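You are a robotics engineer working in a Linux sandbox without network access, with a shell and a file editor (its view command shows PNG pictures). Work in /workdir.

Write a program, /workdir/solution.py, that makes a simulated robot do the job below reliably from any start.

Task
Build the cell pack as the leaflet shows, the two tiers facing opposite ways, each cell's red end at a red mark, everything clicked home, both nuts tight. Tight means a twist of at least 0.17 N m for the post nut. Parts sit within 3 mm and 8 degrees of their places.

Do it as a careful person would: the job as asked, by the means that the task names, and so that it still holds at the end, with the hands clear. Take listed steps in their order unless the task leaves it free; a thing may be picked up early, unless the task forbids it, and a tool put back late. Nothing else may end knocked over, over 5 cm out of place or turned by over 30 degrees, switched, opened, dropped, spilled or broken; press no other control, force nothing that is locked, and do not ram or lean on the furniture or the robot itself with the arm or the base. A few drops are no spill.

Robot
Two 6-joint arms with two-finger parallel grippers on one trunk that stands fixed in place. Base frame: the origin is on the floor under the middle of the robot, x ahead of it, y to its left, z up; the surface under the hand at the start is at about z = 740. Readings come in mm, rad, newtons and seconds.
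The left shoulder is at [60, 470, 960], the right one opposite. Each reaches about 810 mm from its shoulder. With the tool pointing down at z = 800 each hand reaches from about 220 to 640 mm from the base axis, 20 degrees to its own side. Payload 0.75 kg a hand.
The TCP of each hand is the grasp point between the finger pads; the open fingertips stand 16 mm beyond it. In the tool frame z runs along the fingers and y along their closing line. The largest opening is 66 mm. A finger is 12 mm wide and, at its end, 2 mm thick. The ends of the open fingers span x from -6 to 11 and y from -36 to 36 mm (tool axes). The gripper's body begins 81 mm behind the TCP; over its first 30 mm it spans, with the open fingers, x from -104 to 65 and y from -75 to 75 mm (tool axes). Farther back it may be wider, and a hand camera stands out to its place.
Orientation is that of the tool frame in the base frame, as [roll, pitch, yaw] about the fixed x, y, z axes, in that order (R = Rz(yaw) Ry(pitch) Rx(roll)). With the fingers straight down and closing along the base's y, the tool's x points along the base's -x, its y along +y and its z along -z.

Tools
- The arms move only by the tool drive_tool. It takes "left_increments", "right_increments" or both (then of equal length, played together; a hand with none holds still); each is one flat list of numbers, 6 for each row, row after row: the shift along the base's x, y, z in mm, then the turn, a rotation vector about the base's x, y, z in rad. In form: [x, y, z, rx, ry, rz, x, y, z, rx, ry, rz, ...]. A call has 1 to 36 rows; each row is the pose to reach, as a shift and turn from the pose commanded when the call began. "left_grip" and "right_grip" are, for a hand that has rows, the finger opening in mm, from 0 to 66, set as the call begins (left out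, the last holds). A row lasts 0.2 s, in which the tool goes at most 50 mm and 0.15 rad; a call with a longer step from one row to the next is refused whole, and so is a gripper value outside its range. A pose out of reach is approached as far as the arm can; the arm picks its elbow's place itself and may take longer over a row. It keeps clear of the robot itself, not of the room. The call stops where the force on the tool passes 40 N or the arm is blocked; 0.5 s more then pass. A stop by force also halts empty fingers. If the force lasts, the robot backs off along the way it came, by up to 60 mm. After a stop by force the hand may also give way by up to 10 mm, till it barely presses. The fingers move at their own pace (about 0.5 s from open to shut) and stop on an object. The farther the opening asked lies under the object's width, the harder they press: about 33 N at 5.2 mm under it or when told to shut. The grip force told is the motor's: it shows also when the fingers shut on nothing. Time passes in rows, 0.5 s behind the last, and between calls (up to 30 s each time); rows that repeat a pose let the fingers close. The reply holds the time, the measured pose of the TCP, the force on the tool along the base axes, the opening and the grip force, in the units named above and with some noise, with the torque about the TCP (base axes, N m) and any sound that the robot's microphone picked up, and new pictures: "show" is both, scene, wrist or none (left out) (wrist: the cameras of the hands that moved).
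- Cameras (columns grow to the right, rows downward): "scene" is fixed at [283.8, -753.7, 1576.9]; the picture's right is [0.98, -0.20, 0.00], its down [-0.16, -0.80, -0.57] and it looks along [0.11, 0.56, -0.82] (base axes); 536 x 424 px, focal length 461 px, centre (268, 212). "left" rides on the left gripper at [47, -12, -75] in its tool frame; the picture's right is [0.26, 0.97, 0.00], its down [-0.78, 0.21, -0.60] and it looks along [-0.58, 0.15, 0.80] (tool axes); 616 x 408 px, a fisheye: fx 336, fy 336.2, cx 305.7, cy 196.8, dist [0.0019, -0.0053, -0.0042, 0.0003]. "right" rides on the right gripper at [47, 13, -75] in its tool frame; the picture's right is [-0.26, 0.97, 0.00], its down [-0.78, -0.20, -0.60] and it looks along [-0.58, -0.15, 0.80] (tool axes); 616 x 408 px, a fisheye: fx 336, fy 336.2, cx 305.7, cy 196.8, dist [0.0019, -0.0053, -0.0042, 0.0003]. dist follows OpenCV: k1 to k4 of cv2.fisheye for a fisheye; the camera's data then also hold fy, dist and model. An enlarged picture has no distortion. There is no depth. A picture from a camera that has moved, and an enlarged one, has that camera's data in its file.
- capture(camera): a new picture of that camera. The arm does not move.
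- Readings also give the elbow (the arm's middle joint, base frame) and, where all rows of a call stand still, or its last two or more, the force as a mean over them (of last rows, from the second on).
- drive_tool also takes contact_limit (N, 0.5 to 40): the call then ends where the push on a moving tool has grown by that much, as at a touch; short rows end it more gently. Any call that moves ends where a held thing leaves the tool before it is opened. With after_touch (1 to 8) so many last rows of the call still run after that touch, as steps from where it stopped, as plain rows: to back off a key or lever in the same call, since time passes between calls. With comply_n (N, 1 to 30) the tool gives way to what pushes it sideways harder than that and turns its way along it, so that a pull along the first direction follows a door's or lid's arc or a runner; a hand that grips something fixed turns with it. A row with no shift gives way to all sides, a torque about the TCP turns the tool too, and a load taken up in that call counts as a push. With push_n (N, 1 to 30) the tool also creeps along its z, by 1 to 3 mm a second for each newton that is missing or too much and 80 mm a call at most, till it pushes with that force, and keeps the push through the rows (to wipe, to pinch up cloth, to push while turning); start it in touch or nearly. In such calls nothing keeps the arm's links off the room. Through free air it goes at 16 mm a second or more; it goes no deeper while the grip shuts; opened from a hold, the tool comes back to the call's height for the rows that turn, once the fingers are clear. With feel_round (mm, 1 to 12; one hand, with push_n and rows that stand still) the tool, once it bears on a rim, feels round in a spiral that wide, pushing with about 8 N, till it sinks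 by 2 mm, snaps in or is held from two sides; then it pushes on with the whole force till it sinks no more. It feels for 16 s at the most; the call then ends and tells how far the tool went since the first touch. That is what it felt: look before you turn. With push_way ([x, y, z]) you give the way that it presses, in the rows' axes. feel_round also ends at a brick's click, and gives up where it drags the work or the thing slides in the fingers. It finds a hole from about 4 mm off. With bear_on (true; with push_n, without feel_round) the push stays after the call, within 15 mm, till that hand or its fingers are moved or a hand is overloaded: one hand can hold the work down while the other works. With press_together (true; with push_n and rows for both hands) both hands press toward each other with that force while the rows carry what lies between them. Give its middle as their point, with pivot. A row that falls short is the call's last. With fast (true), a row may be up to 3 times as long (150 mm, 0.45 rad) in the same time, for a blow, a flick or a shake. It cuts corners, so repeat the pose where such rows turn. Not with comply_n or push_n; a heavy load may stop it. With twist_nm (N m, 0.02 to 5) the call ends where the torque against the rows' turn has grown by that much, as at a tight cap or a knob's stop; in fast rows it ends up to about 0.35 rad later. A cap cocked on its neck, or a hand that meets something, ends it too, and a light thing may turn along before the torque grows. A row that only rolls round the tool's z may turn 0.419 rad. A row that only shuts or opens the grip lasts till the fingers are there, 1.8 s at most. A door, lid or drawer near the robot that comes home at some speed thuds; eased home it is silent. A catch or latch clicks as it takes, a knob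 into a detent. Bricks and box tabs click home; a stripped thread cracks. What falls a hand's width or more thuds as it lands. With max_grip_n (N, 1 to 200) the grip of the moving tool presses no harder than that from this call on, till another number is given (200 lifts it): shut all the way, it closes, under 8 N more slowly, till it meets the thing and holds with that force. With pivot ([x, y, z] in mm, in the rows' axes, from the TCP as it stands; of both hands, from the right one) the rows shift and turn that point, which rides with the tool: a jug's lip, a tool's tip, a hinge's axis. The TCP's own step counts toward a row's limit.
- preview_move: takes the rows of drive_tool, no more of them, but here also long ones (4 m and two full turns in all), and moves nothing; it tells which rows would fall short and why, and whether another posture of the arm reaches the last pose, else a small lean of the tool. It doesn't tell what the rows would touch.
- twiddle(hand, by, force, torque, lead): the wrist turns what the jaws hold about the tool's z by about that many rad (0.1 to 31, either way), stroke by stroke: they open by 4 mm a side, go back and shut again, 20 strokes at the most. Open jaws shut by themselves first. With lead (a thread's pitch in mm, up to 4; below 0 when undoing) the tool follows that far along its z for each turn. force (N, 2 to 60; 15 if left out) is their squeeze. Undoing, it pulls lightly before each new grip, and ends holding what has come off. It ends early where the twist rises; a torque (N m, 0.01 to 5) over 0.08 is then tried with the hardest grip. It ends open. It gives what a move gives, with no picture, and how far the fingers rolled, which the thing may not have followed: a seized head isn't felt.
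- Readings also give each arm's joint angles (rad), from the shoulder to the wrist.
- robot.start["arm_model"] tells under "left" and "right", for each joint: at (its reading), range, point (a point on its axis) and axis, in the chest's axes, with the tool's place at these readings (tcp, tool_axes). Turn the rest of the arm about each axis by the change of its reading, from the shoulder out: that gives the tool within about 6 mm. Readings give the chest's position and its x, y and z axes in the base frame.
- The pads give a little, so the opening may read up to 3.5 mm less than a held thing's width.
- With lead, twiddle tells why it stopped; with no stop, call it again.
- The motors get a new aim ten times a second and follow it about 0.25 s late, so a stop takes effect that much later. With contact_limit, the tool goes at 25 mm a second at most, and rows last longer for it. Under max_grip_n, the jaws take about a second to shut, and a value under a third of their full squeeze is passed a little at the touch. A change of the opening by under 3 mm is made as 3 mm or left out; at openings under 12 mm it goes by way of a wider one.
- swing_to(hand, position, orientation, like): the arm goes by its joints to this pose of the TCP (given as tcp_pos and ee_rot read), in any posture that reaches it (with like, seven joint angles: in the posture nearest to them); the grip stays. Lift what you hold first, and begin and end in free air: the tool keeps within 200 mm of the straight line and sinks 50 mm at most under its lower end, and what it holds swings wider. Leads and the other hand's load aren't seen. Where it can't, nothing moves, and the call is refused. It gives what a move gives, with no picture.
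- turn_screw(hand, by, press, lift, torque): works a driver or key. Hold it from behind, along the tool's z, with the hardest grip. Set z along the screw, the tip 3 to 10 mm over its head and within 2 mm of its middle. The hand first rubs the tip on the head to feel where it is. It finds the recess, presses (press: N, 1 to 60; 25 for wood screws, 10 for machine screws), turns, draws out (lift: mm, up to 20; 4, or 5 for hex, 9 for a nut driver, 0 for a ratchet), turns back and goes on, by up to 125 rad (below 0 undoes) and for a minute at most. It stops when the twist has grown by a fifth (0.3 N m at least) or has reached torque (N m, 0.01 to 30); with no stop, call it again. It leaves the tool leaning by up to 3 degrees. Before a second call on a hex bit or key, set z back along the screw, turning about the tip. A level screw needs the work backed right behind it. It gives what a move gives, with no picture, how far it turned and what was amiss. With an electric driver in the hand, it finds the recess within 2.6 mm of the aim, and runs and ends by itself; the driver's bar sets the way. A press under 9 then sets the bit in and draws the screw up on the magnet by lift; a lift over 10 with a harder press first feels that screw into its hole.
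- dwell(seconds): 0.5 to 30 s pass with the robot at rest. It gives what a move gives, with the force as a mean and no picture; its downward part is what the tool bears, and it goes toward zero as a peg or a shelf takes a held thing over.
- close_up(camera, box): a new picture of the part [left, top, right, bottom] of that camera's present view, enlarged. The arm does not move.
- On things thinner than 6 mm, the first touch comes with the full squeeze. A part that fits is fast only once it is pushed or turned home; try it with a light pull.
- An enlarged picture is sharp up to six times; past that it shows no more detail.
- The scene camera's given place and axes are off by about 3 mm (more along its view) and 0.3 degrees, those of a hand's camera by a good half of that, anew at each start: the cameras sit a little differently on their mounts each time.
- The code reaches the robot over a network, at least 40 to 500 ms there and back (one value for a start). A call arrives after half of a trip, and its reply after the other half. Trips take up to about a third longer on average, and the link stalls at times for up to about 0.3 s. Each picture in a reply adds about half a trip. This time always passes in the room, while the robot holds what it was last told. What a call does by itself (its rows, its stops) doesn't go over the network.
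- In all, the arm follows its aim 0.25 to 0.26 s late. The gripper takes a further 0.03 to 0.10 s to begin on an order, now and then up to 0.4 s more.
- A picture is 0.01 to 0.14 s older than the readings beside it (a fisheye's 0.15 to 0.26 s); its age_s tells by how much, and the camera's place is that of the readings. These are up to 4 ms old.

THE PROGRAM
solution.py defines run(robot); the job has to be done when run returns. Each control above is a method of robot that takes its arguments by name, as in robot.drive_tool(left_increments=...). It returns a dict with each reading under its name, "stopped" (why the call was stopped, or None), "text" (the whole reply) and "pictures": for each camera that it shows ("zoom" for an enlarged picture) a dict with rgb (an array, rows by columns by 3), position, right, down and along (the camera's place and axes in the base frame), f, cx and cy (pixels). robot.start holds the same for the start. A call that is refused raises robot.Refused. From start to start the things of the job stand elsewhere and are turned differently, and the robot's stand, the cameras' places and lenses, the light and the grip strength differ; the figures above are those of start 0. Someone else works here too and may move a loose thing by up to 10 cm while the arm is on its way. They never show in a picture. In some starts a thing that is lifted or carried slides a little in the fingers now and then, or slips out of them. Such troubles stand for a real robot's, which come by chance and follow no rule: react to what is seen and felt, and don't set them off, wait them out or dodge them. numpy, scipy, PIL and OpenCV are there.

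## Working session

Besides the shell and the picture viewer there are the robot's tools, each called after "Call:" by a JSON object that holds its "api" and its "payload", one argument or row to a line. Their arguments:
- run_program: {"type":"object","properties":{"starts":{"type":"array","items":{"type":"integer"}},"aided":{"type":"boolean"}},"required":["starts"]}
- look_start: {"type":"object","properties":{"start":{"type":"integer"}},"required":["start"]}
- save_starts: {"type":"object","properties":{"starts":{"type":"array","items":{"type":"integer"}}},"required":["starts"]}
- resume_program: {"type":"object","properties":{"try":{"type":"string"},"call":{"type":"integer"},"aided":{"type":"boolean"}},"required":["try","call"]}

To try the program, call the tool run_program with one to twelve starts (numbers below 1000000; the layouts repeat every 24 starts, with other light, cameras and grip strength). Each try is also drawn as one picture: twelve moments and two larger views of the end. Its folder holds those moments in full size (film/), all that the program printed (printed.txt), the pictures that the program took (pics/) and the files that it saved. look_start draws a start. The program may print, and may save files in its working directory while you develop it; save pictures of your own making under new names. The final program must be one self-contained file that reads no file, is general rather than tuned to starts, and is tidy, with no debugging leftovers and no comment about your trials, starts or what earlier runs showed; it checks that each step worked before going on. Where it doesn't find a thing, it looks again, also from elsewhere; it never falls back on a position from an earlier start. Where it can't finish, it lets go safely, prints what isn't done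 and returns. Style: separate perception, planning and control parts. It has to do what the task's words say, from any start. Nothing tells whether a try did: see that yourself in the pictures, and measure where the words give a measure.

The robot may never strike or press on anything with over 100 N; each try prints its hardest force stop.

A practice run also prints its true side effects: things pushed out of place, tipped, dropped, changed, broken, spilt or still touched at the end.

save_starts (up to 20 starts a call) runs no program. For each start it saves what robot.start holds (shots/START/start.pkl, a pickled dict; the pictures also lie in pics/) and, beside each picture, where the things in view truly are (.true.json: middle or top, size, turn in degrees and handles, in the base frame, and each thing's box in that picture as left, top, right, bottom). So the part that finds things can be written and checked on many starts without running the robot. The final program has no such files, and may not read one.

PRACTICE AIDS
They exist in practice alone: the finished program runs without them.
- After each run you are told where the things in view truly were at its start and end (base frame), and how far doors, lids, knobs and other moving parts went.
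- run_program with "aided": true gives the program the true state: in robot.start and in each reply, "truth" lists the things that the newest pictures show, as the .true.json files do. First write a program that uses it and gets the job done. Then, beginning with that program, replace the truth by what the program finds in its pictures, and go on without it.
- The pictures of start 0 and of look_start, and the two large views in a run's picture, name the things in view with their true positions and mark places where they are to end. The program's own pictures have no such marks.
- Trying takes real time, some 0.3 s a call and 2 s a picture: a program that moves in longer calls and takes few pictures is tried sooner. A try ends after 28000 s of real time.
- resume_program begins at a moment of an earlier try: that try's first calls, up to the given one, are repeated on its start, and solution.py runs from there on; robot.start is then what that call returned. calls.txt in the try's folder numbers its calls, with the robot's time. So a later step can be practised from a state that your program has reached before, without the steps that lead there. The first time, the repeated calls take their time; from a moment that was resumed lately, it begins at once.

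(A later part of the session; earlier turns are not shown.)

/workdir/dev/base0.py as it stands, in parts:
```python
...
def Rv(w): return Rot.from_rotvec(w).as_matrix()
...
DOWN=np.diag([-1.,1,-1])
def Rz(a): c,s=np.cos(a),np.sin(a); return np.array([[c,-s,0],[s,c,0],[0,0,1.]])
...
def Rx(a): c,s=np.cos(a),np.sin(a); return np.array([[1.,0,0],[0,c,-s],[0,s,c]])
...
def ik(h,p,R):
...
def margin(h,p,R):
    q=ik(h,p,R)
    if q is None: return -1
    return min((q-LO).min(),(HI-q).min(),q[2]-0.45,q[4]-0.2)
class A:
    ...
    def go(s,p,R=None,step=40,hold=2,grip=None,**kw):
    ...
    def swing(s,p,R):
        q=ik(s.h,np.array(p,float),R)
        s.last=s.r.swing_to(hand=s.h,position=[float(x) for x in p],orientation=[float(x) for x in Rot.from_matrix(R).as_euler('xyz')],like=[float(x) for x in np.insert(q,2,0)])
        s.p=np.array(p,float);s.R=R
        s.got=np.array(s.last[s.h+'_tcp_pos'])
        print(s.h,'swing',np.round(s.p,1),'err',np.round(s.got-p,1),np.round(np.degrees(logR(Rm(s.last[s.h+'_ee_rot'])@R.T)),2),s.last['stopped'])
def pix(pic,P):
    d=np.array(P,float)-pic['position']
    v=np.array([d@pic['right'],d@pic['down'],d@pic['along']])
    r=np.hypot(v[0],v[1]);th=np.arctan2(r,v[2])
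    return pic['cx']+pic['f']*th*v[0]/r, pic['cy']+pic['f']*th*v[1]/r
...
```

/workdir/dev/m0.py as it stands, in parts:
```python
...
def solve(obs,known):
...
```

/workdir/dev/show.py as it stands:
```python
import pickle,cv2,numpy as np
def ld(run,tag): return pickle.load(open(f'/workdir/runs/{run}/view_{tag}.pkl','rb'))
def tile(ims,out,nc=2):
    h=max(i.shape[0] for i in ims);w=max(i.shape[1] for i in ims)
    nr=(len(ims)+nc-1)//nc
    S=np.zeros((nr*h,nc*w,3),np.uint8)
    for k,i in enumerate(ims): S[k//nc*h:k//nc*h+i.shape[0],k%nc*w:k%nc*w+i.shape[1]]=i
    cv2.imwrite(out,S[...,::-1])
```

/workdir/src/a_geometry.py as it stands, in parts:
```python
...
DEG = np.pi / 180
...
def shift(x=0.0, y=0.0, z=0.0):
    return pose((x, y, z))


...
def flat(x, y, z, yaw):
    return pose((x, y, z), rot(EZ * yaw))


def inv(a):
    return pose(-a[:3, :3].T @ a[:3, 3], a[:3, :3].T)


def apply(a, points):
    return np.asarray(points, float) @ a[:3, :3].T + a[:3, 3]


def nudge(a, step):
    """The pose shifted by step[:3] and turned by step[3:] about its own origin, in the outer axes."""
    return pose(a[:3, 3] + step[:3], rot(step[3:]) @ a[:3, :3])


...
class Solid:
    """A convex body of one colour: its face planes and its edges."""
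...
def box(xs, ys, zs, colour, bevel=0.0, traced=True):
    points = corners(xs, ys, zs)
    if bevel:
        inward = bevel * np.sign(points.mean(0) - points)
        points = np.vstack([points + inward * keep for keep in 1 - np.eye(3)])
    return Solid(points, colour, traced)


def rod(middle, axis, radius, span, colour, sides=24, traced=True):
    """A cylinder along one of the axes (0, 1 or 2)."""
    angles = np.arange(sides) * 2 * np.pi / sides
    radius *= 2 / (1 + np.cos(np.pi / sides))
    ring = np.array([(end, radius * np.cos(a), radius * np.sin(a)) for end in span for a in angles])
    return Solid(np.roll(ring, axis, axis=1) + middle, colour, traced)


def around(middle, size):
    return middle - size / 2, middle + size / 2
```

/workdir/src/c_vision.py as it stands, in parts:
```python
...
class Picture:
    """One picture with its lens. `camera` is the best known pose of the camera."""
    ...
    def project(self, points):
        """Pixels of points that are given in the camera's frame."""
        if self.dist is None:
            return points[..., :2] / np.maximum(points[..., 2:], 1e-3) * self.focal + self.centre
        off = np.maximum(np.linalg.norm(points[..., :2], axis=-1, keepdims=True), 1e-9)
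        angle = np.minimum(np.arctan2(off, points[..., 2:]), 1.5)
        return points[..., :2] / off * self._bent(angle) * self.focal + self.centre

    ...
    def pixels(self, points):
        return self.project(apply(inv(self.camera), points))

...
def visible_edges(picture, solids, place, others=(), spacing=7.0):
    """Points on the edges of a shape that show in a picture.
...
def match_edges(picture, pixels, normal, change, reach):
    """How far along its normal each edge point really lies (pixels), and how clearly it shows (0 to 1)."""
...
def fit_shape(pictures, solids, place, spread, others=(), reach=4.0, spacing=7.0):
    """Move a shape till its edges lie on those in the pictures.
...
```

```bash
cd /workdir; cat > dev/fitmodel.py <<'EOF'
import sys;sys.path.insert(0,'/workdir/dev')
from show import *
exec(open('/workdir/src/a_geometry.py').read())
GROUND=(150,150,150);FINGER=(1,2,3)
exec(open('/workdir/src/c_vision.py').read())
np.set_printoptions(precision=2,suppress=True,linewidth=160)
def overlay(pic,solids,place,others=(),scale=1,spacing=3):
    im=cv2.resize(pic.rgb,None,fx=scale,fy=scale,interpolation=cv2.INTER_CUBIC) if scale!=1 else pic.rgb.copy()
    v=inv(pic.camera)
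    pts,n,ch=visible_edges(pic,solids,v@place,[(s,v@p) for s,p in others],spacing)
    for u in (pic.project(apply(v@place,pts))+.5)*scale-.5:
        cv2.circle(im,tuple(np.round(u*16).astype(int)),10,(0,0,255),-1,cv2.LINE_AA,4)
    return im
def bundle(build,par,free,views,iters=6,reach0=2.5,sig=1.0):
    """views: list of [pic, place, kind, others]; optimises params and places"""
    par=dict(par);par0=dict(par)
    for it in range(iters):
        kinds={v[2] for v in views}
        M={k:build(par,k) for k in kinds}
        D={}
        for k in kinds:
            E=np.concatenate([s.edges[:,:2] for s in M[k]])
            dd=[]
            for f in free:
                q=dict(par);q[f]+=0.01;M2=build(q,k);d=[]
                for s,s2 in zip(M[k],M2):
                    e=s.edges[:,:2].reshape(-1,3)
                    j=np.linalg.norm(e[:,None]-s2.points[None],axis=2).argmin(1)
                    d.append(((s2.points[j]-e)/0.01).reshape(-1,2,3))
                dd.append(np.concatenate(d))
            D[k]=(E,np.array(dd))
        N=len(free)+6*len(views);H=np.zeros((N,N));g=np.zeros(N);stats=[]
        for i,(pic,place,k,others) in enumerate(views):
            v=inv(pic.camera)
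            pts,n,ch=visible_edges(pic,M[k],v@place,[(s,v@p) for s,p in others],5)
            W=apply(place,pts);px=pic.pixels(W)
            sc=pic.focal[0]/np.median(np.linalg.norm(apply(v,W),axis=1))
            lim=max(2.5,reach0*sc*0.65**it)
            off,cl,tint=match_edges(pic,px,n,ch,lim)
            rate=np.stack([((pic.pixels(W+0.01*e)-px)*n).sum(1) for e in np.eye(3)],1)/0.01
            E,dd=D[k];a=E[:,0];b=E[:,1]-a
            t=np.clip(((pts[:,None]-a)*b).sum(2)/(b*b).sum(1),0,1)
            j=np.linalg.norm(a+t[...,None]*b-pts[:,None],axis=2).argmin(1);t=t[np.arange(len(j)),j]
            dp=(dd[:,j,0]*(1-t)[:,None]+dd[:,j,1]*t[:,None])@place[:3,:3].T
            J=np.zeros((len(pts),N));J[:,:len(free)]=(dp*rate).sum(2).T
            J[:,len(free)+6*i:len(free)+6*i+6]=np.hstack([rate,np.cross(W-place[:3,3],rate)])
            w=cl/(1+(off/max(1,lim/2))**2)**2
            H+=J.T@(J*w[:,None]);g+=J.T@(w*off);stats.append(np.mean((abs(off)<1.5)&(cl>0)))
        H[np.arange(N),np.arange(N)]+=np.r_[np.ones(len(free))/sig**2,np.tile([.1,.1,.1,1e3,1e3,1e3],len(views))]
        x=np.linalg.solve(H,g)
        for f,d in zip(free,x): par[f]+=d
        for i,v in enumerate(views): v[1]=nudge(v[1],x[len(free)+6*i:len(free)+6*i+6])
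    print('inliers',np.array(stats))
    sd=np.sqrt(np.diag(np.linalg.inv(H)))
    print({f:(round(float(par[f]),2),round(float(s),2)) for f,s in zip(free,sd)})
    return par
EOF
cat > dev/m1.py <<'EOF'
exec(open('/workdir/dev/fitmodel.py').read())
WHITE=(230,230,230);RED=(210,40,40);DARK=(55,55,62);YEL=(230,190,30);STEEL=(170,170,170);GREEN=(40,160,70);BLACK=(15,15,15);DECK=(75,78,92)
def tray(p,z0):
    S=[];Y=p['Y'];top=z0+p['H']
    ys=[s*(p['y0']+k*p['pitch']) for s in(-1,1) for k in range(3)]
    S.append(box((-p['X'],p['X']),(-Y,Y),(z0,z0+p['fl']),WHITE))
    for s in (-1,1):
        prof=[(p['X'],z0),(p['X'],top),(p['xt'],top),(p['xi'],top-p['wc']),(p['xi'],z0)]
        S.append(Solid([(s*x,y,z) for x,z in prof for y in(-Y,Y)],WHITE))
        S.append(box((-p['bx'],p['bx']),sorted((s*p['bi'],s*p['by'])),(z0,z0+p['bh']),WHITE))
    for y in ys:
        S.append(box((p['m0'],p['m1']),around(y,p['mw']),(top,top+.05),RED))
        S.append(box((p['X'],p['X']+.05),around(y,p['mw']),(z0+p['s0'],z0+p['s1']),RED))
        S.append(box(around(p['cx'],p['cl']),around(y,p['cw']),(z0+p['fl'],z0+p['fl']+.05),RED))
        S.append(box(around(p['cx'],p['cw']),around(y,p['cl']),(z0+p['fl'],z0+p['fl']+.05),RED))
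        for s in (-1,1):
            o=p['pitch']/2+.0
            prof=[(p['si'],z0),(p['si'],z0+p['sc']),(p['st'],z0+p['sh']),(o,z0+p['sh']),(o,z0)]
            S.append(Solid([(x,y+s*d,z) for d,z in prof for x in(-p['xi'],p['xi'])],WHITE))
    S.append(box((-p['rx'],p['rx']),(-p['ry'],p['ry']),(z0,z0+p['rh']),WHITE))
    return S
def build(p,k):
    if k=='holder': return tray(p,0)+[rod((0,s*p['py'],0),2,p['hr'],(p['bh'],p['bh']+.05),BLACK) for s in(-1,1)]
    if k=='base':
        return tray(p,p['pt'])+[box((p['p0'],p['p0']+106),(-118,118),(0,p['pt']),DARK)]+[rod((0,s*p['py'],0),2,p['pr'],(25,p['ph']),STEEL) for s in(-1,1)]+[box((p['k0'],p['k1']),(p['k2'],p['k3']),(6,p['k4']),YEL)]
    t=p['dt']
    S=[box((-44,44),(-111,111),(0,t),DECK),box((p['g0'],p['g1']),(-p['g3'],-p['g2']),(t,t+.05),GREEN),box((p['g0'],p['g1']),(p['g2'],p['g3']),(t,t+.05),YEL),
       box((-p['fx'],p['fx']),(-p['fy'],p['fy']),(t,p['fh']),(40,40,44)),box((p['c0'],p['c1']),(-p['cy'],p['cy']),(t,p['ch']),GREEN),
       box(around(p['ox'],p['ow']),around(p['oy'],p['ol']),(t,p['oh']),YEL)]
    for s in (-1,1):
        S.append(rod((0,s*p['py'],0),2,p['dr'],(t,t+.05),BLACK))
        S.append(box(around(0,p['sw']),around(s*p['sy'],p['sl']),(p['fh'],p['fh']+.05),BLACK))
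    for i in range(6): S.append(box(around(p['qx'],p['qw']),around(p[f'q{i}'],p['ql']),(p['ch'],p['qh']),(40,40,44)))
    return S
par=dict(Y=86.5,H=23,y0=19.5,pitch=27,X=44,fl=3,xt=36.5,xi=33,wc=5,bx=16,bi=87,by=111,bh=23.3,m0=37.3,m1=43.5,mw=22,s0=4,s1=19,cx=20,cl=14,cw=4,si=9.6,sc=11,st=11.5,sh=15,rx=34,ry=5,rh=21,py=99,hr=3.7,pt=6,p0=-56,pr=3,ph=64,k0=-56,k1=-45,k2=40,k3=70,k4=16,
 dt=5,g0=-24,g1=-15,g2=7,g3=31,fx=8,fy=38.5,fh=18.5,c0=16.5,c1=40,cy=70.5,ch=6.6,ox=-28,ow=12,oy=-55.5,ol=19.3,oh=15.5,dr=3.6,sw=5.5,sy=19,sl=27.5,qx=28,qw=10,ql=9,qh=8.5,q0=-56,q1=-41,q2=-11,q3=25,q4=40,q5=55)
if __name__=='__main__':
    r='006_start0';cams=pickle.load(open('/workdir/dev/cams0.pkl','rb'))
    V=[]
    for t in 'b0 b1 b2 b3 b4 b5 u0 u1 u2 u3 d0 d1 d2 d3 d4'.split():
        pic=Picture(ld(r,t)['zoom'][0]);k={'b':'base','u':'holder','d':'deck'}[t[0]]
        pl={'base':flat(523,-122,750,-1*DEG),'holder':flat(527,148,750,179*DEG),'deck':flat(519,-392,758,-1*DEG)}[k]
        if t in('b1','b3','b4') or k=='deck':
            pl=pic.camera@inv(cams[t])@flat(523,-122 if k=='base' else -392,750 if k=='base' else 758,0)
        else:
            best=None;M=build(par,k)
            for dx in np.arange(-15,16,7.5):
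                for dy in np.arange(-15,16,7.5):
                    f=fit_shape([pic],[s for s in M if s.colour==RED],shift(dx,dy,0)@pl,[8,8,8,.05,.05,.05],others=[(M,shift(dx,dy,0)@pl)][:0],reach=6,spacing=12)
                    if best is None or f.share>best.share: best=f
            pl=best.place
        f=fit_shape([pic],build(par,k),pl,[8,8,8,.05,.05,.05],reach=3);print(t,f.share,f.count)
        V.append([pic,f.place,k,[]])
    pickle.dump([v[1] for v in V],open('/workdir/dev/pl1.pkl','wb'))
    tile([overlay(v[0],build(par,v[2]),v[1]) for v in V[:6]],'/workdir/v/a.png',3)
EOF
time python3 dev/m1.py
```

```text
b0 0.7047363117232112 815
b1 0.695 813
b2 0.47305213825424725 509
b3 0.5426555484284799 570
b4 0.2900146842878121 326
b5 0.5939467312348669 817
u0 0.8288888888888888 810
u1 0.4307879525403103 381
u2 0.22864889290555807 196
u3 0.6116797110174593 722
d0 0.8095238095238096 436
d1 0.6953050143724049 691
d2 0.7641543454742156 656
d3 0.7800886464370951 649
d4 0.7568093385214009 170
real	0m7.058s
user	0m6.957s
sys	0m0.211s
```

```bash
cd /workdir; cat > dev/m2.py <<'EOF'
__name__='x';exec(open('/workdir/dev/m1.py').read())
r='006_start0';PL=pickle.load(open('/workdir/dev/pl1.pkl','rb'))
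T='b0 b1 b2 b3 b4 b5 u0 u1 u2 u3 d0 d1 d2 d3 d4'.split()
V=[[Picture(ld(r,t)['zoom'][0]),pl,{'b':'base','u':'holder','d':'deck'}[t[0]],[]] for t,pl in zip(T,PL)]
from scipy.optimize import least_squares
def pnp(v,pairs):
    X=np.array([a for a,b in pairs],float);U=np.array([b for a,b in pairs],float)
    s=least_squares(lambda x:(v[0].pixels(apply(nudge(v[1],x),X))-U).ravel(),np.zeros(6));v[1]=nudge(v[1],s.x);print(abs(s.fun).max())
pnp(V[8],[((44,-86.5,23),(187,738-616)),((-44,-86.5,23),(529,981-616)),((44,86.5,23),(103,1031-616)),((-44,86.5,23),(281,1149-616)),((16,-111,23),(361,738-616)),((-16,-111,23),(483,848-616))])
pnp(V[7],[((44,-86.5,23),(1049-616,212)),((-44,-86.5,23),(1055-616,441)),((16,-111,23),(1149-616,276)),((-16,-111,23),(1142-616,362)),((0,-99,23),(1099-616,335)),((44,-86.5,0),(1016-616,146))])
pnp(V[4],[((-56,-118,6),(1023-616,4)),((50,-118,6),(6,984-616)),((44,-86.5,29),(776-616,1098-616)),((-44,-86.5,29),(1080-616,832-616)),((-44,86.5,29),(1192-616,1095-616)),((0,-99,64),(993-616,1057-616))])
pnp(V[2],[((-56,118,6),(1712-1232,61)),((50,118,6),(1726-1232,442)),((-44,86.5,29),(1639-1232,141)),((44,86.5,29),(1668-1232,487)),((0,99,64),(1771-1232,364)),((20,19.5,9),(1404-1232,446))])
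fixed=['X','pt','dt','ph']
free=[k for k in par if k not in fixed]
p=bundle(build,par,free,V,iters=7,reach0=2)
p=bundle(build,p,free,V,iters=5,reach0=1.2)
pickle.dump((p,[v[1] for v in V]),open('/workdir/dev/pl2.pkl','wb'))
tile([overlay(V[i][0],build(p,V[i][2]),V[i][1]) for i in (1,3,4,8,7,13)],'/workdir/v/a.png',3)
EOF
time python3 dev/m2.py
```

```text
10.390210565152586
1.7095940616941334
3.673670798778062
3.622605560480679
inliers [0.83 0.83 0.76 0.8  0.8  0.91 0.88 0.65 0.84 0.89 0.85 0.97 0.93 0.97 0.93]
{'Y': (87.12, 0.03), 'H': (23.25, 0.04), 'y0': (19.5, 0.02), 'pitch': (27.05, 0.01), 'fl': (3.21, 0.04), 'xt': (34.74, 0.11), 'xi': (32.88, 0.02), 'wc': (3.16, 0.13), 'bx': (15.92, 0.02), 'bi': (87.15, 0.03), 'by': (111.08, 0.03), 'bh': (23.07, 0.04), 'm0': (35.51, 0.02), 'm1': (43.37, 0.02), 'mw': (21.9, 0.03), 's0': (7.58, 0.06), 's1': (21.18, 0.05), 'cx': (19.96, 0.02), 'cl': (14.94, 0.05), 'cw': (4.0, 0.02), 'si': (9.59, 0.02), 'sc': (12.28, 0.09), 'st': (11.61, 0.06), 'sh': (14.81, 0.04), 'rx': (34.05, 0.09), 'ry': (4.91, 0.02), 'rh': (22.77, 0.05), 'py': (99.17, 0.03), 'hr': (3.91, 0.03), 'p0': (-56.43, 0.03), 'pr': (2.9, 0.02), 'k0': (-55.83, 0.04), 'k1': (-46.05, 0.07), 'k2': (40.86, 0.64), 'k3': (69.79, 0.9), 'k4': (17.19, 0.21), 'g0': (-24.25, 0.02), 'g1': (-15.07, 0.02), 'g2': (6.99, 0.03), 'g3': (31.21, 0.03), 'fx': (8.09, 0.01), 'fy': (38.26, 0.03), 'fh': (18.95, 0.03), 'c0': (16.29, 0.03), 'c1': (40.16, 0.04), 'cy': (70.37, 0.06), 'ch': (6.4, 0.05), 'ox': (-28.26, 0.03), 'ow': (12.2, 0.02), 'oy': (-56.37, 0.04), 'ol': (19.26, 0.03), 'oh': (16.01, 0.05), 'dr': (4.13, 0.05), 'sw': (5.74, 0.03), 'sy': (19.11, 0.03), 'sl': (27.87, 0.06), 'qx': (27.73, 0.03), 'qw': (10.78, 0.04), 'ql': (9.89, 0.03), 'qh': (8.54, 0.05), 'q0': (-55.39, 0.05), 'q1': (-40.32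, 0.05), 'q2': (-10.04, 0.04), 'q3': (25.19, 0.05), 'q4': (40.27, 0.05), 'q5': (55.33, 0.09)}
inliers [0.83 0.83 0.76 0.86 0.81 0.91 0.88 0.89 0.85 0.88 0.85 0.97 0.93 0.97 0.97]
{'Y': (87.15, 0.03), 'H': (22.87, 0.03), 'y0': (19.5, 0.01), 'pitch': (27.06, 0.01), 'fl': (2.84, 0.04), 'xt': (34.78, 0.09), 'xi': (32.88, 0.02), 'wc': (3.1, 0.13), 'bx': (15.92, 0.01), 'bi': (87.19, 0.03), 'by': (111.09, 0.03), 'bh': (22.69, 0.04), 'm0': (35.51, 0.02), 'm1': (43.38, 0.02), 'mw': (21.93, 0.03), 's0': (7.61, 0.06), 's1': (20.83, 0.05), 'cx': (19.95, 0.02), 'cl': (14.95, 0.05), 'cw': (4.0, 0.02), 'si': (9.58, 0.02), 'sc': (11.89, 0.08), 'st': (11.65, 0.06), 'sh': (14.47, 0.04), 'rx': (34.21, 0.08), 'ry': (4.89, 0.02), 'rh': (22.4, 0.04), 'py': (99.18, 0.03), 'hr': (3.91, 0.03), 'p0': (-56.45, 0.03), 'pr': (2.91, 0.02), 'k0': (-55.84, 0.04), 'k1': (-46.06, 0.07), 'k2': (40.67, 0.5), 'k3': (69.25, 0.91), 'k4': (16.93, 0.21), 'g0': (-24.26, 0.02), 'g1': (-15.08, 0.02), 'g2': (7.0, 0.03), 'g3': (31.22, 0.03), 'fx': (8.1, 0.01), 'fy': (38.27, 0.03), 'fh': (18.95, 0.03), 'c0': (16.29, 0.03), 'c1': (40.17, 0.04), 'cy': (70.39, 0.05), 'ch': (6.4, 0.05), 'ox': (-28.29, 0.03), 'ow': (12.21, 0.02), 'oy': (-56.39, 0.04), 'ol': (19.28, 0.03), 'oh': (16.02, 0.05), 'dr': (4.2, 0.05), 'sw': (5.74, 0.03), 'sy': (19.11, 0.03), 'sl': (27.88, 0.06), 'qx': (27.73, 0.03), 'qw': (10.78, 0.04), 'ql': (9.89, 0.03), 'qh': (8.53, 0.05), 'q0': (-55.4, 0.05), 'q1': (-40.33, 0.05), 'q2': (-10.04, 0.04), 'q3': (25.19, 0.05), 'q4': (40.28, 0.05), 'q5': (55.35, 0.09)}
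real	0m46.038s
user	0m58.754s
sys	0m0.838s
```

View /workdir/v/a.png

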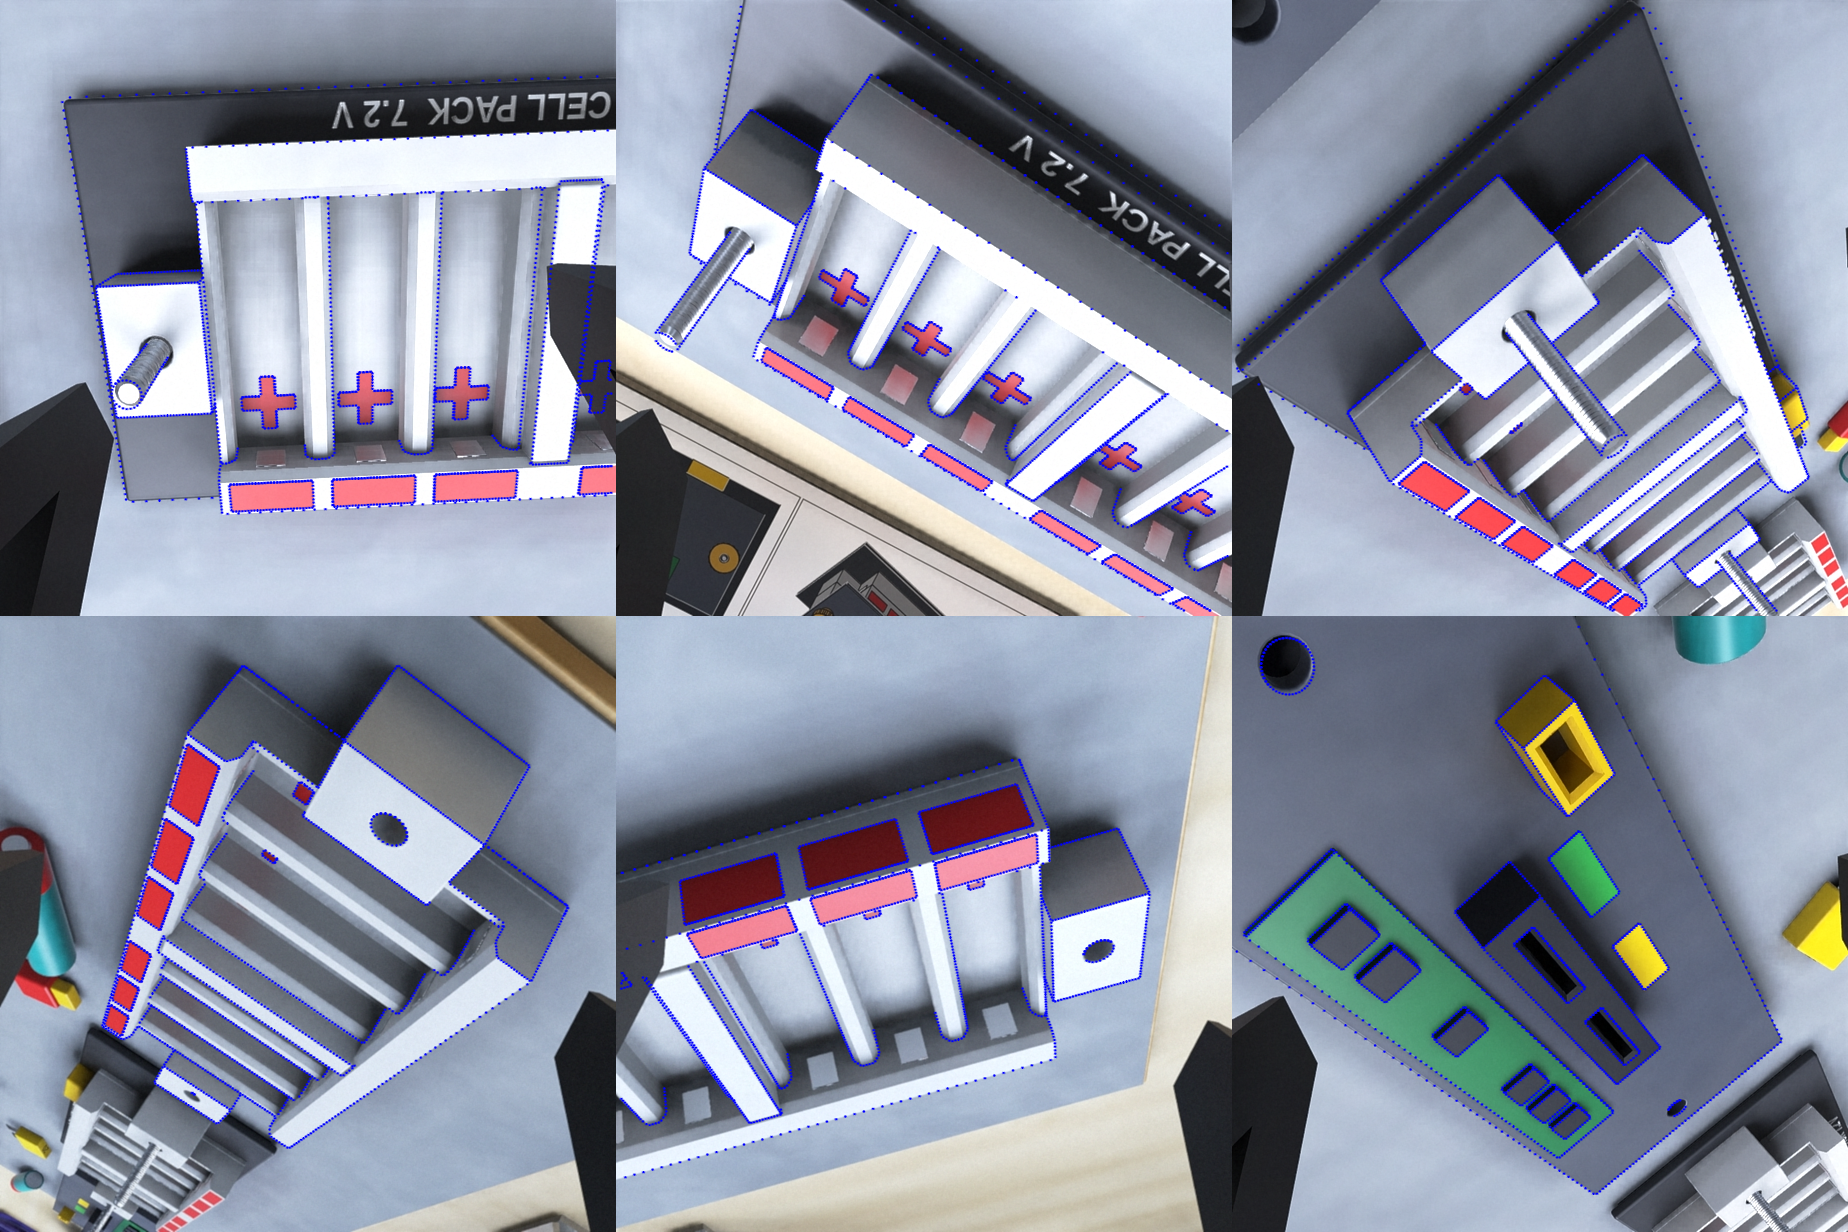

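```bash
cd /workdir; cat > dev/e1.py <<'EOF'
import time
def poses(h,objs,n,seed):
    rng=np.random.default_rng(seed);out=[]
    cam=np.array([47,13 if h=='right' else -12,-75.])
    while len(out)<n:
        P=objs[rng.integers(len(objs))]+rng.uniform(-1,1,3)*[10,50,0]
        R=Rv(np.r_[rng.uniform(-.7,.7),rng.uniform(-.8,.3),0])@Rz(rng.uniform(-3.1,3.1) if rng.random()<.6 else rng.uniform(-.5,.5))@DOWN
        d=np.array([0,0,45.])-cam;d/=np.linalg.norm(d)
        p=P-R@(cam+d*rng.uniform(170,300))
        pts=np.array([[0,36,16],[0,-36,16],[65,75,-81],[65,-75,-81],[-104,75,-81],[-104,-75,-81.]])@R.T+p
        if margin(h,p,R)<0.08 or pts[:,2].min()<850 or pts[:,0].max()>665 or (R@d)[2]>-0.6 or abs(ik(h,p,R)[3])>1.4 or abs(ik(h,p,R)[5])>2.7: continue
        out.append((p,R))
    return out
def run(robot):
    t0=time.time()
    arms={'left':A(robot,'left'),'right':A(robot,'right')};log=[]
    T={t['name']:np.array(t['centre']) for t in robot.start['truth']}
    def rec(a,tag):
        r=a.last;log.append(dict(tag=tag,h=a.h,p=a.p.copy(),R=a.R.copy(),r=r))
    rng=np.random.default_rng(1)
    arms['left'].go([300,400,1000],DOWN)
    for h,objs in (('right',[T['pack base'],T['fuse deck']]),('left',[T['pack base'],T['upper cell holder']])):
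        a=arms[h]
        ps=poses(h,objs,26,3);ps.sort(key=lambda x:ik(h,*x)[5])
        for p,R in ps:
            try: a.swing(p,R)
            except robot.Refused as e: print(e);continue
            a.go(p,R,show='wrist',hold=2);rec(a,'view')
            for k in range(2):
                p2=p+rng.uniform(-25,25,3);R2=Rv(rng.uniform(-.12,.12,3))@R
                if margin(h,p2,R2)>0.03:
                    a.go(p2,R2,hold=3,**({'show':'wrist'} if k else {}));rec(a,'move')
        a.swing([300,400 if h=='left' else -400,1000],DOWN)
    print('time',time.time()-t0)
    L,R=arms['left'],arms['right'];G=[]
    for yaw in (0,1.57,3.0):
        R.swing([380,-60,900],Rz(yaw)@DOWN)
        R.go(R.p,grip=30,hold=3)
        if yaw==0: L.swing([380,130,905],Rx(-1.15)@Rz(-1.57)@DOWN)
        r=L.go(L.p,show='wrist');u,v=pix(r['pictures']['left'],R.got+[0,0,20])
        G.append((r,robot.close_up(camera='left',box=[int(u-70),int(v-70),int(u+70),int(v+70)])))
    pickle.dump((robot.start,log,G),open('calib.pkl','wb'))
EOF
cat dev/base0.py dev/e1.py > solution.py; python3 -c "
from solution import *
print(margin('left',np.array([380,130,905.]),Rx(-1.15)@Rz(-1.57)@DOWN),(Rx(-1.15)@Rz(-1.57)@DOWN).round(2),[margin('right',np.array([380,-60,900.]),Rz(y)@DOWN) for y in (0,1.57,3)])"
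```

```text
0.6863688003549764 [[-0.    1.    0.  ]
 [ 0.41  0.   -0.91]
 [-0.91 -0.   -0.41]] [np.float64(0.5795107729499056), np.float64(0.5795107729499056), np.float64(0.5795107729499056)]
```

Call:
{"api": "run_program", "payload": {
  "starts": [0,5],
  "aided": true
}}

```text
start 0: the program ran to its end; ended at 387 s after 221 calls; force stops 0; side effects: none; picture: runs/009_start0/film.png
truly, at the start (base frame, mm): pack base middle [520.0, -122.0, 782.0], turned -91.0 degrees; upper cell holder middle [527.0, 148.0, 761.0], turned 89.0 degrees; fuse deck middle [519.0, -392.0, 767.0], turned -91.0 degrees; lithium cell middle [333.0, 23.0, 759.0], turned 10.0 degrees; lithium cell middle [442.0, 91.0, 759.0], turned 15.0 degrees; lithium cell middle [377.0, 131.0, 759.0], turned 89.0 degrees; lithium cell middle [266.0, 127.0, 749.0], turned 0.0 degrees; lithium cell middle [334.0, 272.0, 759.0], turned 149.0 degrees; lithium cell middle [427.0, 278.0, 759.0], turned -144.0 degrees; lithium cell middle [308.0, -295.0, 759.0], turned -87.0 degrees; lithium cell middle [370.0, -332.0, 759.0], turned -91.0 degrees; lithium cell middle [255.0, -393.0, 749.0], turned 32.0 degrees; lithium cell middle [369.0, -408.0, 759.0], turned -91.0 degrees; lithium cell middle [441.0, -463.0, 759.0], turned 166.0 degrees; lithium cell middle [291.0, -506.0, 749.0], turned 177.0 degrees; post nut middle [401.0, -210.0, 758.0], turned 174.0 degrees
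truly, at the end (base frame, mm): pack base middle [520.0, -122.0, 782.0], turned -91.0 degrees; upper cell holder middle [527.0, 148.0, 761.0], turned 89.0 degrees; fuse deck middle [519.0, -392.0, 767.0], turned -91.0 degrees; lithium cell middle [333.0, 23.0, 759.0], turned 10.0 degrees; lithium cell middle [442.0, 91.0, 759.0], turned 15.0 degrees; lithium cell middle [377.0, 131.0, 759.0], turned 89.0 degrees; lithium cell middle [266.0, 127.0, 749.0], turned 0.0 degrees; lithium cell middle [334.0, 272.0, 759.0], turned 149.0 degrees; lithium cell middle [427.0, 278.0, 759.0], turned -144.0 degrees; lithium cell middle [308.0, -295.0, 759.0], turned -87.0 degrees; lithium cell middle [370.0, -332.0, 759.0], turned -91.0 degrees; lithium cell middle [255.0, -393.0, 749.0], turned 32.0 degrees; lithium cell middle [369.0, -408.0, 759.0], turned -91.0 degrees; lithium cell middle [441.0, -463.0, 759.0], turned 166.0 degrees; lithium cell middle [291.0, -506.0, 749.0], turned 177.0 degrees; post nut middle [401.0, -210.0, 758.0], turned 174.0 degrees
[9.8, -5.5, 1.3] 66.0 None
left swing [571.1 193.8 929. ] err [-3.   0.7 -7.8] [ 0.95  0.79 -0.73] None
left cmd [571.1 193.8 929. ] err [-2.8  0.3 -8.2] [ 0.73  0.88 -0.63] [-14.4, 3.3, 0.1] 66.0 None
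left cmd [582.4 193.  943.4] err [-2.8  0.1 -9.5] [0.62 0.62 0.01] [-22.9, 5.3, -2.5] 66.0 None
left cmd [589.4 214.5 935.6] err [-1.1 -0.8 -8.3] [ 0.29  0.91 -0.06] [-18.5, 4.1, -1.4] 66.0 None
left swing [438.9  67.1 910.2] err [ -1.5   3.6 -27.4] [2.24 2.06 0.12] None
left cmd [438.9  67.1 910.2] err [ -1.4   3.9 -27.3] [2.39 1.96 0.07] [11.9, -16.4, -1.9] 66.0 None
left cmd [458.6  55.7 934.6] err [ -3.3   1.5 -13.4] [ 1.02  0.89 -0.1 ] [-8.4, 12.9, -2.9] 66.0 None
left cmd [455.   58.9 919.7] err [ -3.1   3.3 -28.8] [2.16 2.03 0.11] [13.2, -20.0, -1.4] 66.0 None
left swing [454.5 174.4 906.1] err [ -3.1   0.5 -19. ] [ 1.48  1.98 -0.13] None
left cmd [454.5 174.4 906.1] err [ -3.4   0.7 -18.8] [ 1.35  1.95 -0.06] [9.0, -7.8, -3.1] 66.0 None
left cmd [441.4 151.1 919.6] err [ -3.2   4.6 -23.8] [1.89 1.92 0.07] [1.1, 0.0, -6.7] 66.0 None
left cmd [446.9 153.5 913.6] err [ -2.4   1.3 -15. ] [ 1.39  1.31 -0.27] [6.2, -6.0, -0.6] 66.0 None
left swing [470.9 184.6 952.6] err [ -2.3  -0.7 -19.3] [ 1.33  1.65 -0.57] None
left cmd [470.9 184.6 952.6] err [ -2.2  -0.2 -18.9] [ 1.27  1.73 -0.3 ] [9.1, -5.9, -2.8] 66.0 None
left cmd [489.  205.7 974.3] err [ -4.4   1.1 -20. ] [ 1.19  2.25 -0.03] [-1.3, -1.0, -5.1] 66.0 None
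left cmd [451.1 185.8 970.4] err [  0.6   1.8 -15.6] [1.3  1.72 0.08] [11.4, -5.2, -1.6] 66.0 None
left swing [ 300.  400. 1000.] err [ 1.6 -1.7 -5.5] [ 0.21  1.09 -0.09] None
time 267.98668098449707
right swing [380. -60. 900.] err [-2.4 -5.5 -7.6] [-1.12  0.91  0.21] None
right cmd [380. -60. 900.] err [-1.3 -2.9 -7.6] [-0.89  0.69  0.1 ] [-8.2, -12.2, -1.8] 30.0 None
left swing [380. 130. 905.] err [-2.8  3.4 -5.1] [ 0.55  0.95 -0.11] None
left cmd [380. 130. 905.] err [-2.1  2.5 -5.1] [0.45 0.66 0.05] [-4.6, 4.5, 3.9] 66.0 None
right swing [380. -60. 900.] err [-1.  -2.8 -7.6] [-0.91  0.61 -0.43] None
right cmd [380. -60. 900.] err [-1.1 -2.7 -7.7] [-0.91  0.61 -0.37] [-1.0, -1.2, 1.5] 30.0 None
left cmd [380. 130. 905.] err [-1.6  1.9 -4.9] [0.45 0.57 0.03] [-2.5, 2.7, 4.6] 66.0 None
right swing [380. -60. 900.] err [-1.1 -2.7 -8. ] [-1.04  0.67 -0.48] None
right cmd [380. -60. 900.] err [-0.8 -2.7 -8.1] [-1.04  0.67 -0.36] [-2.3, -3.8, 0.8] 30.0 None
left cmd [380. 130. 905.] err [-1.5  1.6 -5.2] [0.45 0.57 0.03] [-2.8, 3.5, 3.0] 66.0 None

start 5: the program ran to its end; ended at 354 s after 221 calls; force stops 0; side effects: none; picture: runs/009_start5/film.png
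truly, at the start (base frame, mm): pack base middle [528.0, -57.0, 782.0], turned -89.0 degrees; upper cell holder middle [526.0, 213.0, 761.0], turned 91.0 degrees; fuse deck middle [536.0, -327.0, 767.0], turned -89.0 degrees; lithium cell middle [378.0, 115.0, 759.0], turned -89.0 degrees; lithium cell middle [452.0, 124.0, 759.0], turned 172.0 degrees; lithium cell middle [377.0, 191.0, 759.0], turned 91.0 degrees; lithium cell middle [376.0, 229.0, 759.0], turned -89.0 degrees; lithium cell middle [389.0, 398.0, 749.0], turned 90.0 degrees; lithium cell middle [375.0, 305.0, 759.0], turned 91.0 degrees; lithium cell middle [326.0, -215.0, 759.0], turned -123.0 degrees; lithium cell middle [385.0, -272.0, 759.0], turned -89.0 degrees; lithium cell middle [309.0, -331.0, 755.0], turned -119.0 degrees; lithium cell middle [261.0, -362.0, 749.0], turned -35.0 degrees; lithium cell middle [387.0, -386.0, 759.0], turned 91.0 degrees; lithium cell middle [459.0, -416.0, 759.0], turned 157.0 degrees; post nut middle [352.0, -112.0, 758.0], turned -77.0 degrees
truly, at the end (base frame, mm): pack base middle [528.0, -57.0, 782.0], turned -89.0 degrees; upper cell holder middle [526.0, 213.0, 761.0], turned 91.0 degrees; fuse deck middle [536.0, -327.0, 767.0], turned -89.0 degrees; lithium cell middle [378.0, 115.0, 759.0], turned -89.0 degrees; lithium cell middle [452.0, 124.0, 759.0], turned 172.0 degrees; lithium cell middle [377.0, 191.0, 759.0], turned 91.0 degrees; lithium cell middle [376.0, 229.0, 759.0], turned -89.0 degrees; lithium cell middle [389.0, 398.0, 749.0], turned 90.0 degrees; lithium cell middle [375.0, 305.0, 759.0], turned 91.0 degrees; lithium cell middle [326.0, -215.0, 759.0], turned -123.0 degrees; lithium cell middle [385.0, -272.0, 759.0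], turned -89.0 degrees; lithium cell middle [309.0, -331.0, 755.0], turned -119.0 degrees; lithium cell middle [261.0, -362.0, 749.0], turned -35.0 degrees; lithium cell middle [387.0, -386.0, 759.0], turned 91.0 degrees; lithium cell middle [459.0, -416.0, 759.0], turned 157.0 degrees; post nut middle [352.0, -112.0, 758.0], turned -77.0 degrees
9 -0.25] [-16.7, 1.1, 0.3] 66.0 None
left swing [570.1 258.8 929. ] err [-3.6  3.7 -8.6] [ 0.56  1.2  -0.26] None
left cmd [570.1 258.8 929. ] err [-2.3  3.2 -8.7] [ 0.56  1.02 -0.11] [-17.0, 4.2, -0.6] 66.0 None
left cmd [581.4 258.  943.4] err [-2.7 -0.3 -9.9] [ 0.7   0.88 -0.05] [-21.7, 2.5, -2.1] 66.0 None
left cmd [588.4 279.5 935.6] err [-1.7 -0.7 -9.5] [ 0.36  0.77 -0.08] [-21.8, 3.1, -2.5] 66.0 None
left swing [453.5 239.4 906.1] err [ -1.4   1.8 -15.9] [0.83 2.29 0.27] None
left cmd [453.5 239.4 906.1] err [ -1.9   2.  -16.1] [0.81 2.18 0.18] [10.1, -3.8, -3.4] 66.0 None
left cmd [473.3 228.  930.4] err [ -4.3   0.2 -10.5] [0.48 0.96 0.15] [-7.9, 2.3, -2.7] 66.0 None
left cmd [469.6 231.2 915.6] err [-1.9 -0.4 -7. ] [ 0.7   1.03 -0.11] [5.7, -3.4, 2.5] 66.0 None
left swing [469.9 249.6 952.6] err [ -3.7   0.5 -20.4] [ 1.45  2.11 -0.59] None
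left cmd [469.9 249.6 952.6] err [ -3.2   0.5 -19.4] [ 1.18  2.1  -0.53] [1.7, -2.4, -4.9] 66.0 None
left cmd [456.8 226.4 966.1] err [ -4.    2.6 -21.6] [ 1.34  2.47 -0.13] [2.2, -0.4, -5.6] 66.0 None
left cmd [462.3 228.7 960.1] err [ -1.7  -1.  -10.8] [ 0.93  1.31 -0.61] [5.8, -1.9, 0.7] 66.0 None
left swing [437.9 132.1 910.2] err [-2.2  2.8 -7.3] [0.22 1.18 0.54] None
left cmd [437.9 132.1 910.2] err [-1.2  3.2 -7.1] [0.42 0.95 0.38] [-4.3, 5.6, 1.5] 66.0 None
left cmd [456.  153.2 932. ] err [ -3.2   1.7 -22.3] [1.78 1.98 0.27] [10.2, -13.8, -1.3] 66.0 None
left cmd [418.  133.3 928. ] err [  0.4   5.1 -20.2] [1.88 1.79 0.19] [9.2, -13.4, -0.3] 66.0 None
left swing [ 300.  400. 1000.] err [ 1.9 -0.8 -5.1] [0.55 0.8  0.2 ] None
time 250.38920140266418
right swing [380. -60. 900.] err [-2.  -4.4 -6.1] [-1.12  0.68  0.33] None
right cmd [380. -60. 900.] err [-1.8 -3.1 -6.6] [-0.89  0.8  -0.02] [-8.2, -11.5, 1.3] 30.0 None
left swing [380. 130. 905.] err [-4.   2.8 -4.7] [ 0.67  0.96 -0.4 ] None
left cmd [380. 130. 905.] err [-3.3  2.5 -4.7] [ 0.67  0.86 -0.31] [-7.8, 5.0, 3.6] 66.0 None
right swing [380. -60. 900.] err [-1.2 -2.5 -6.8] [-0.91  0.61 -0.49] None
right cmd [380. -60. 900.] err [-1.2 -2.5 -6.8] [-0.91  0.61 -0.37] [-7.6, -10.3, -1.0] 30.0 None
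left cmd [380. 130. 905.] err [-2.8  2.  -4.8] [ 0.68  0.74 -0.33] [-3.7, 3.6, 2.1] 66.0 None
right swing [380. -60. 900.] err [-0.6 -1.5 -7.2] [-0.71  0.51 -0.48] None
right cmd [380. -60. 900.] err [-0.5 -1.8 -7.5] [-0.83  0.53 -0.48] [1.1, -0.1, 1.6] 30.0 None
left cmd [380. 130. 905.] err [-2.4  1.7 -4.9] [ 0.68  0.72 -0.28] [-1.7, 1.7, 1.9] 66.0 None
```

```bash
cd /workdir; ls -la --time-style=full-iso runs/*/calib.pkl runs/009*/solution.py runs/010*/solution.py; grep -h time runs/009*/printed.txt runs/010*/printed.txt
```

```text
-rw-r--r-- 1 agent agent 85537243 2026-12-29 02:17:17.937588620 +0000 runs/009_start0/calib.pkl
-rw-r--r-- 1 agent agent     7018 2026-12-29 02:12:35.101790067 +0000 runs/009_start0/solution.py
-rw-r--r-- 1 agent agent 85537229 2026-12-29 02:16:59.501587842 +0000 runs/009_start5/calib.pkl
-rw-r--r-- 1 agent agent     7018 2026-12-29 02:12:34.514835677 +0000 runs/009_start5/solution.py
time 267.98668098449707
time 250.38920140266418ls: cannot access 'runs/010*/solution.py': No such file or directory
grep: runs/010*/printed.txt: No such file or directory
```

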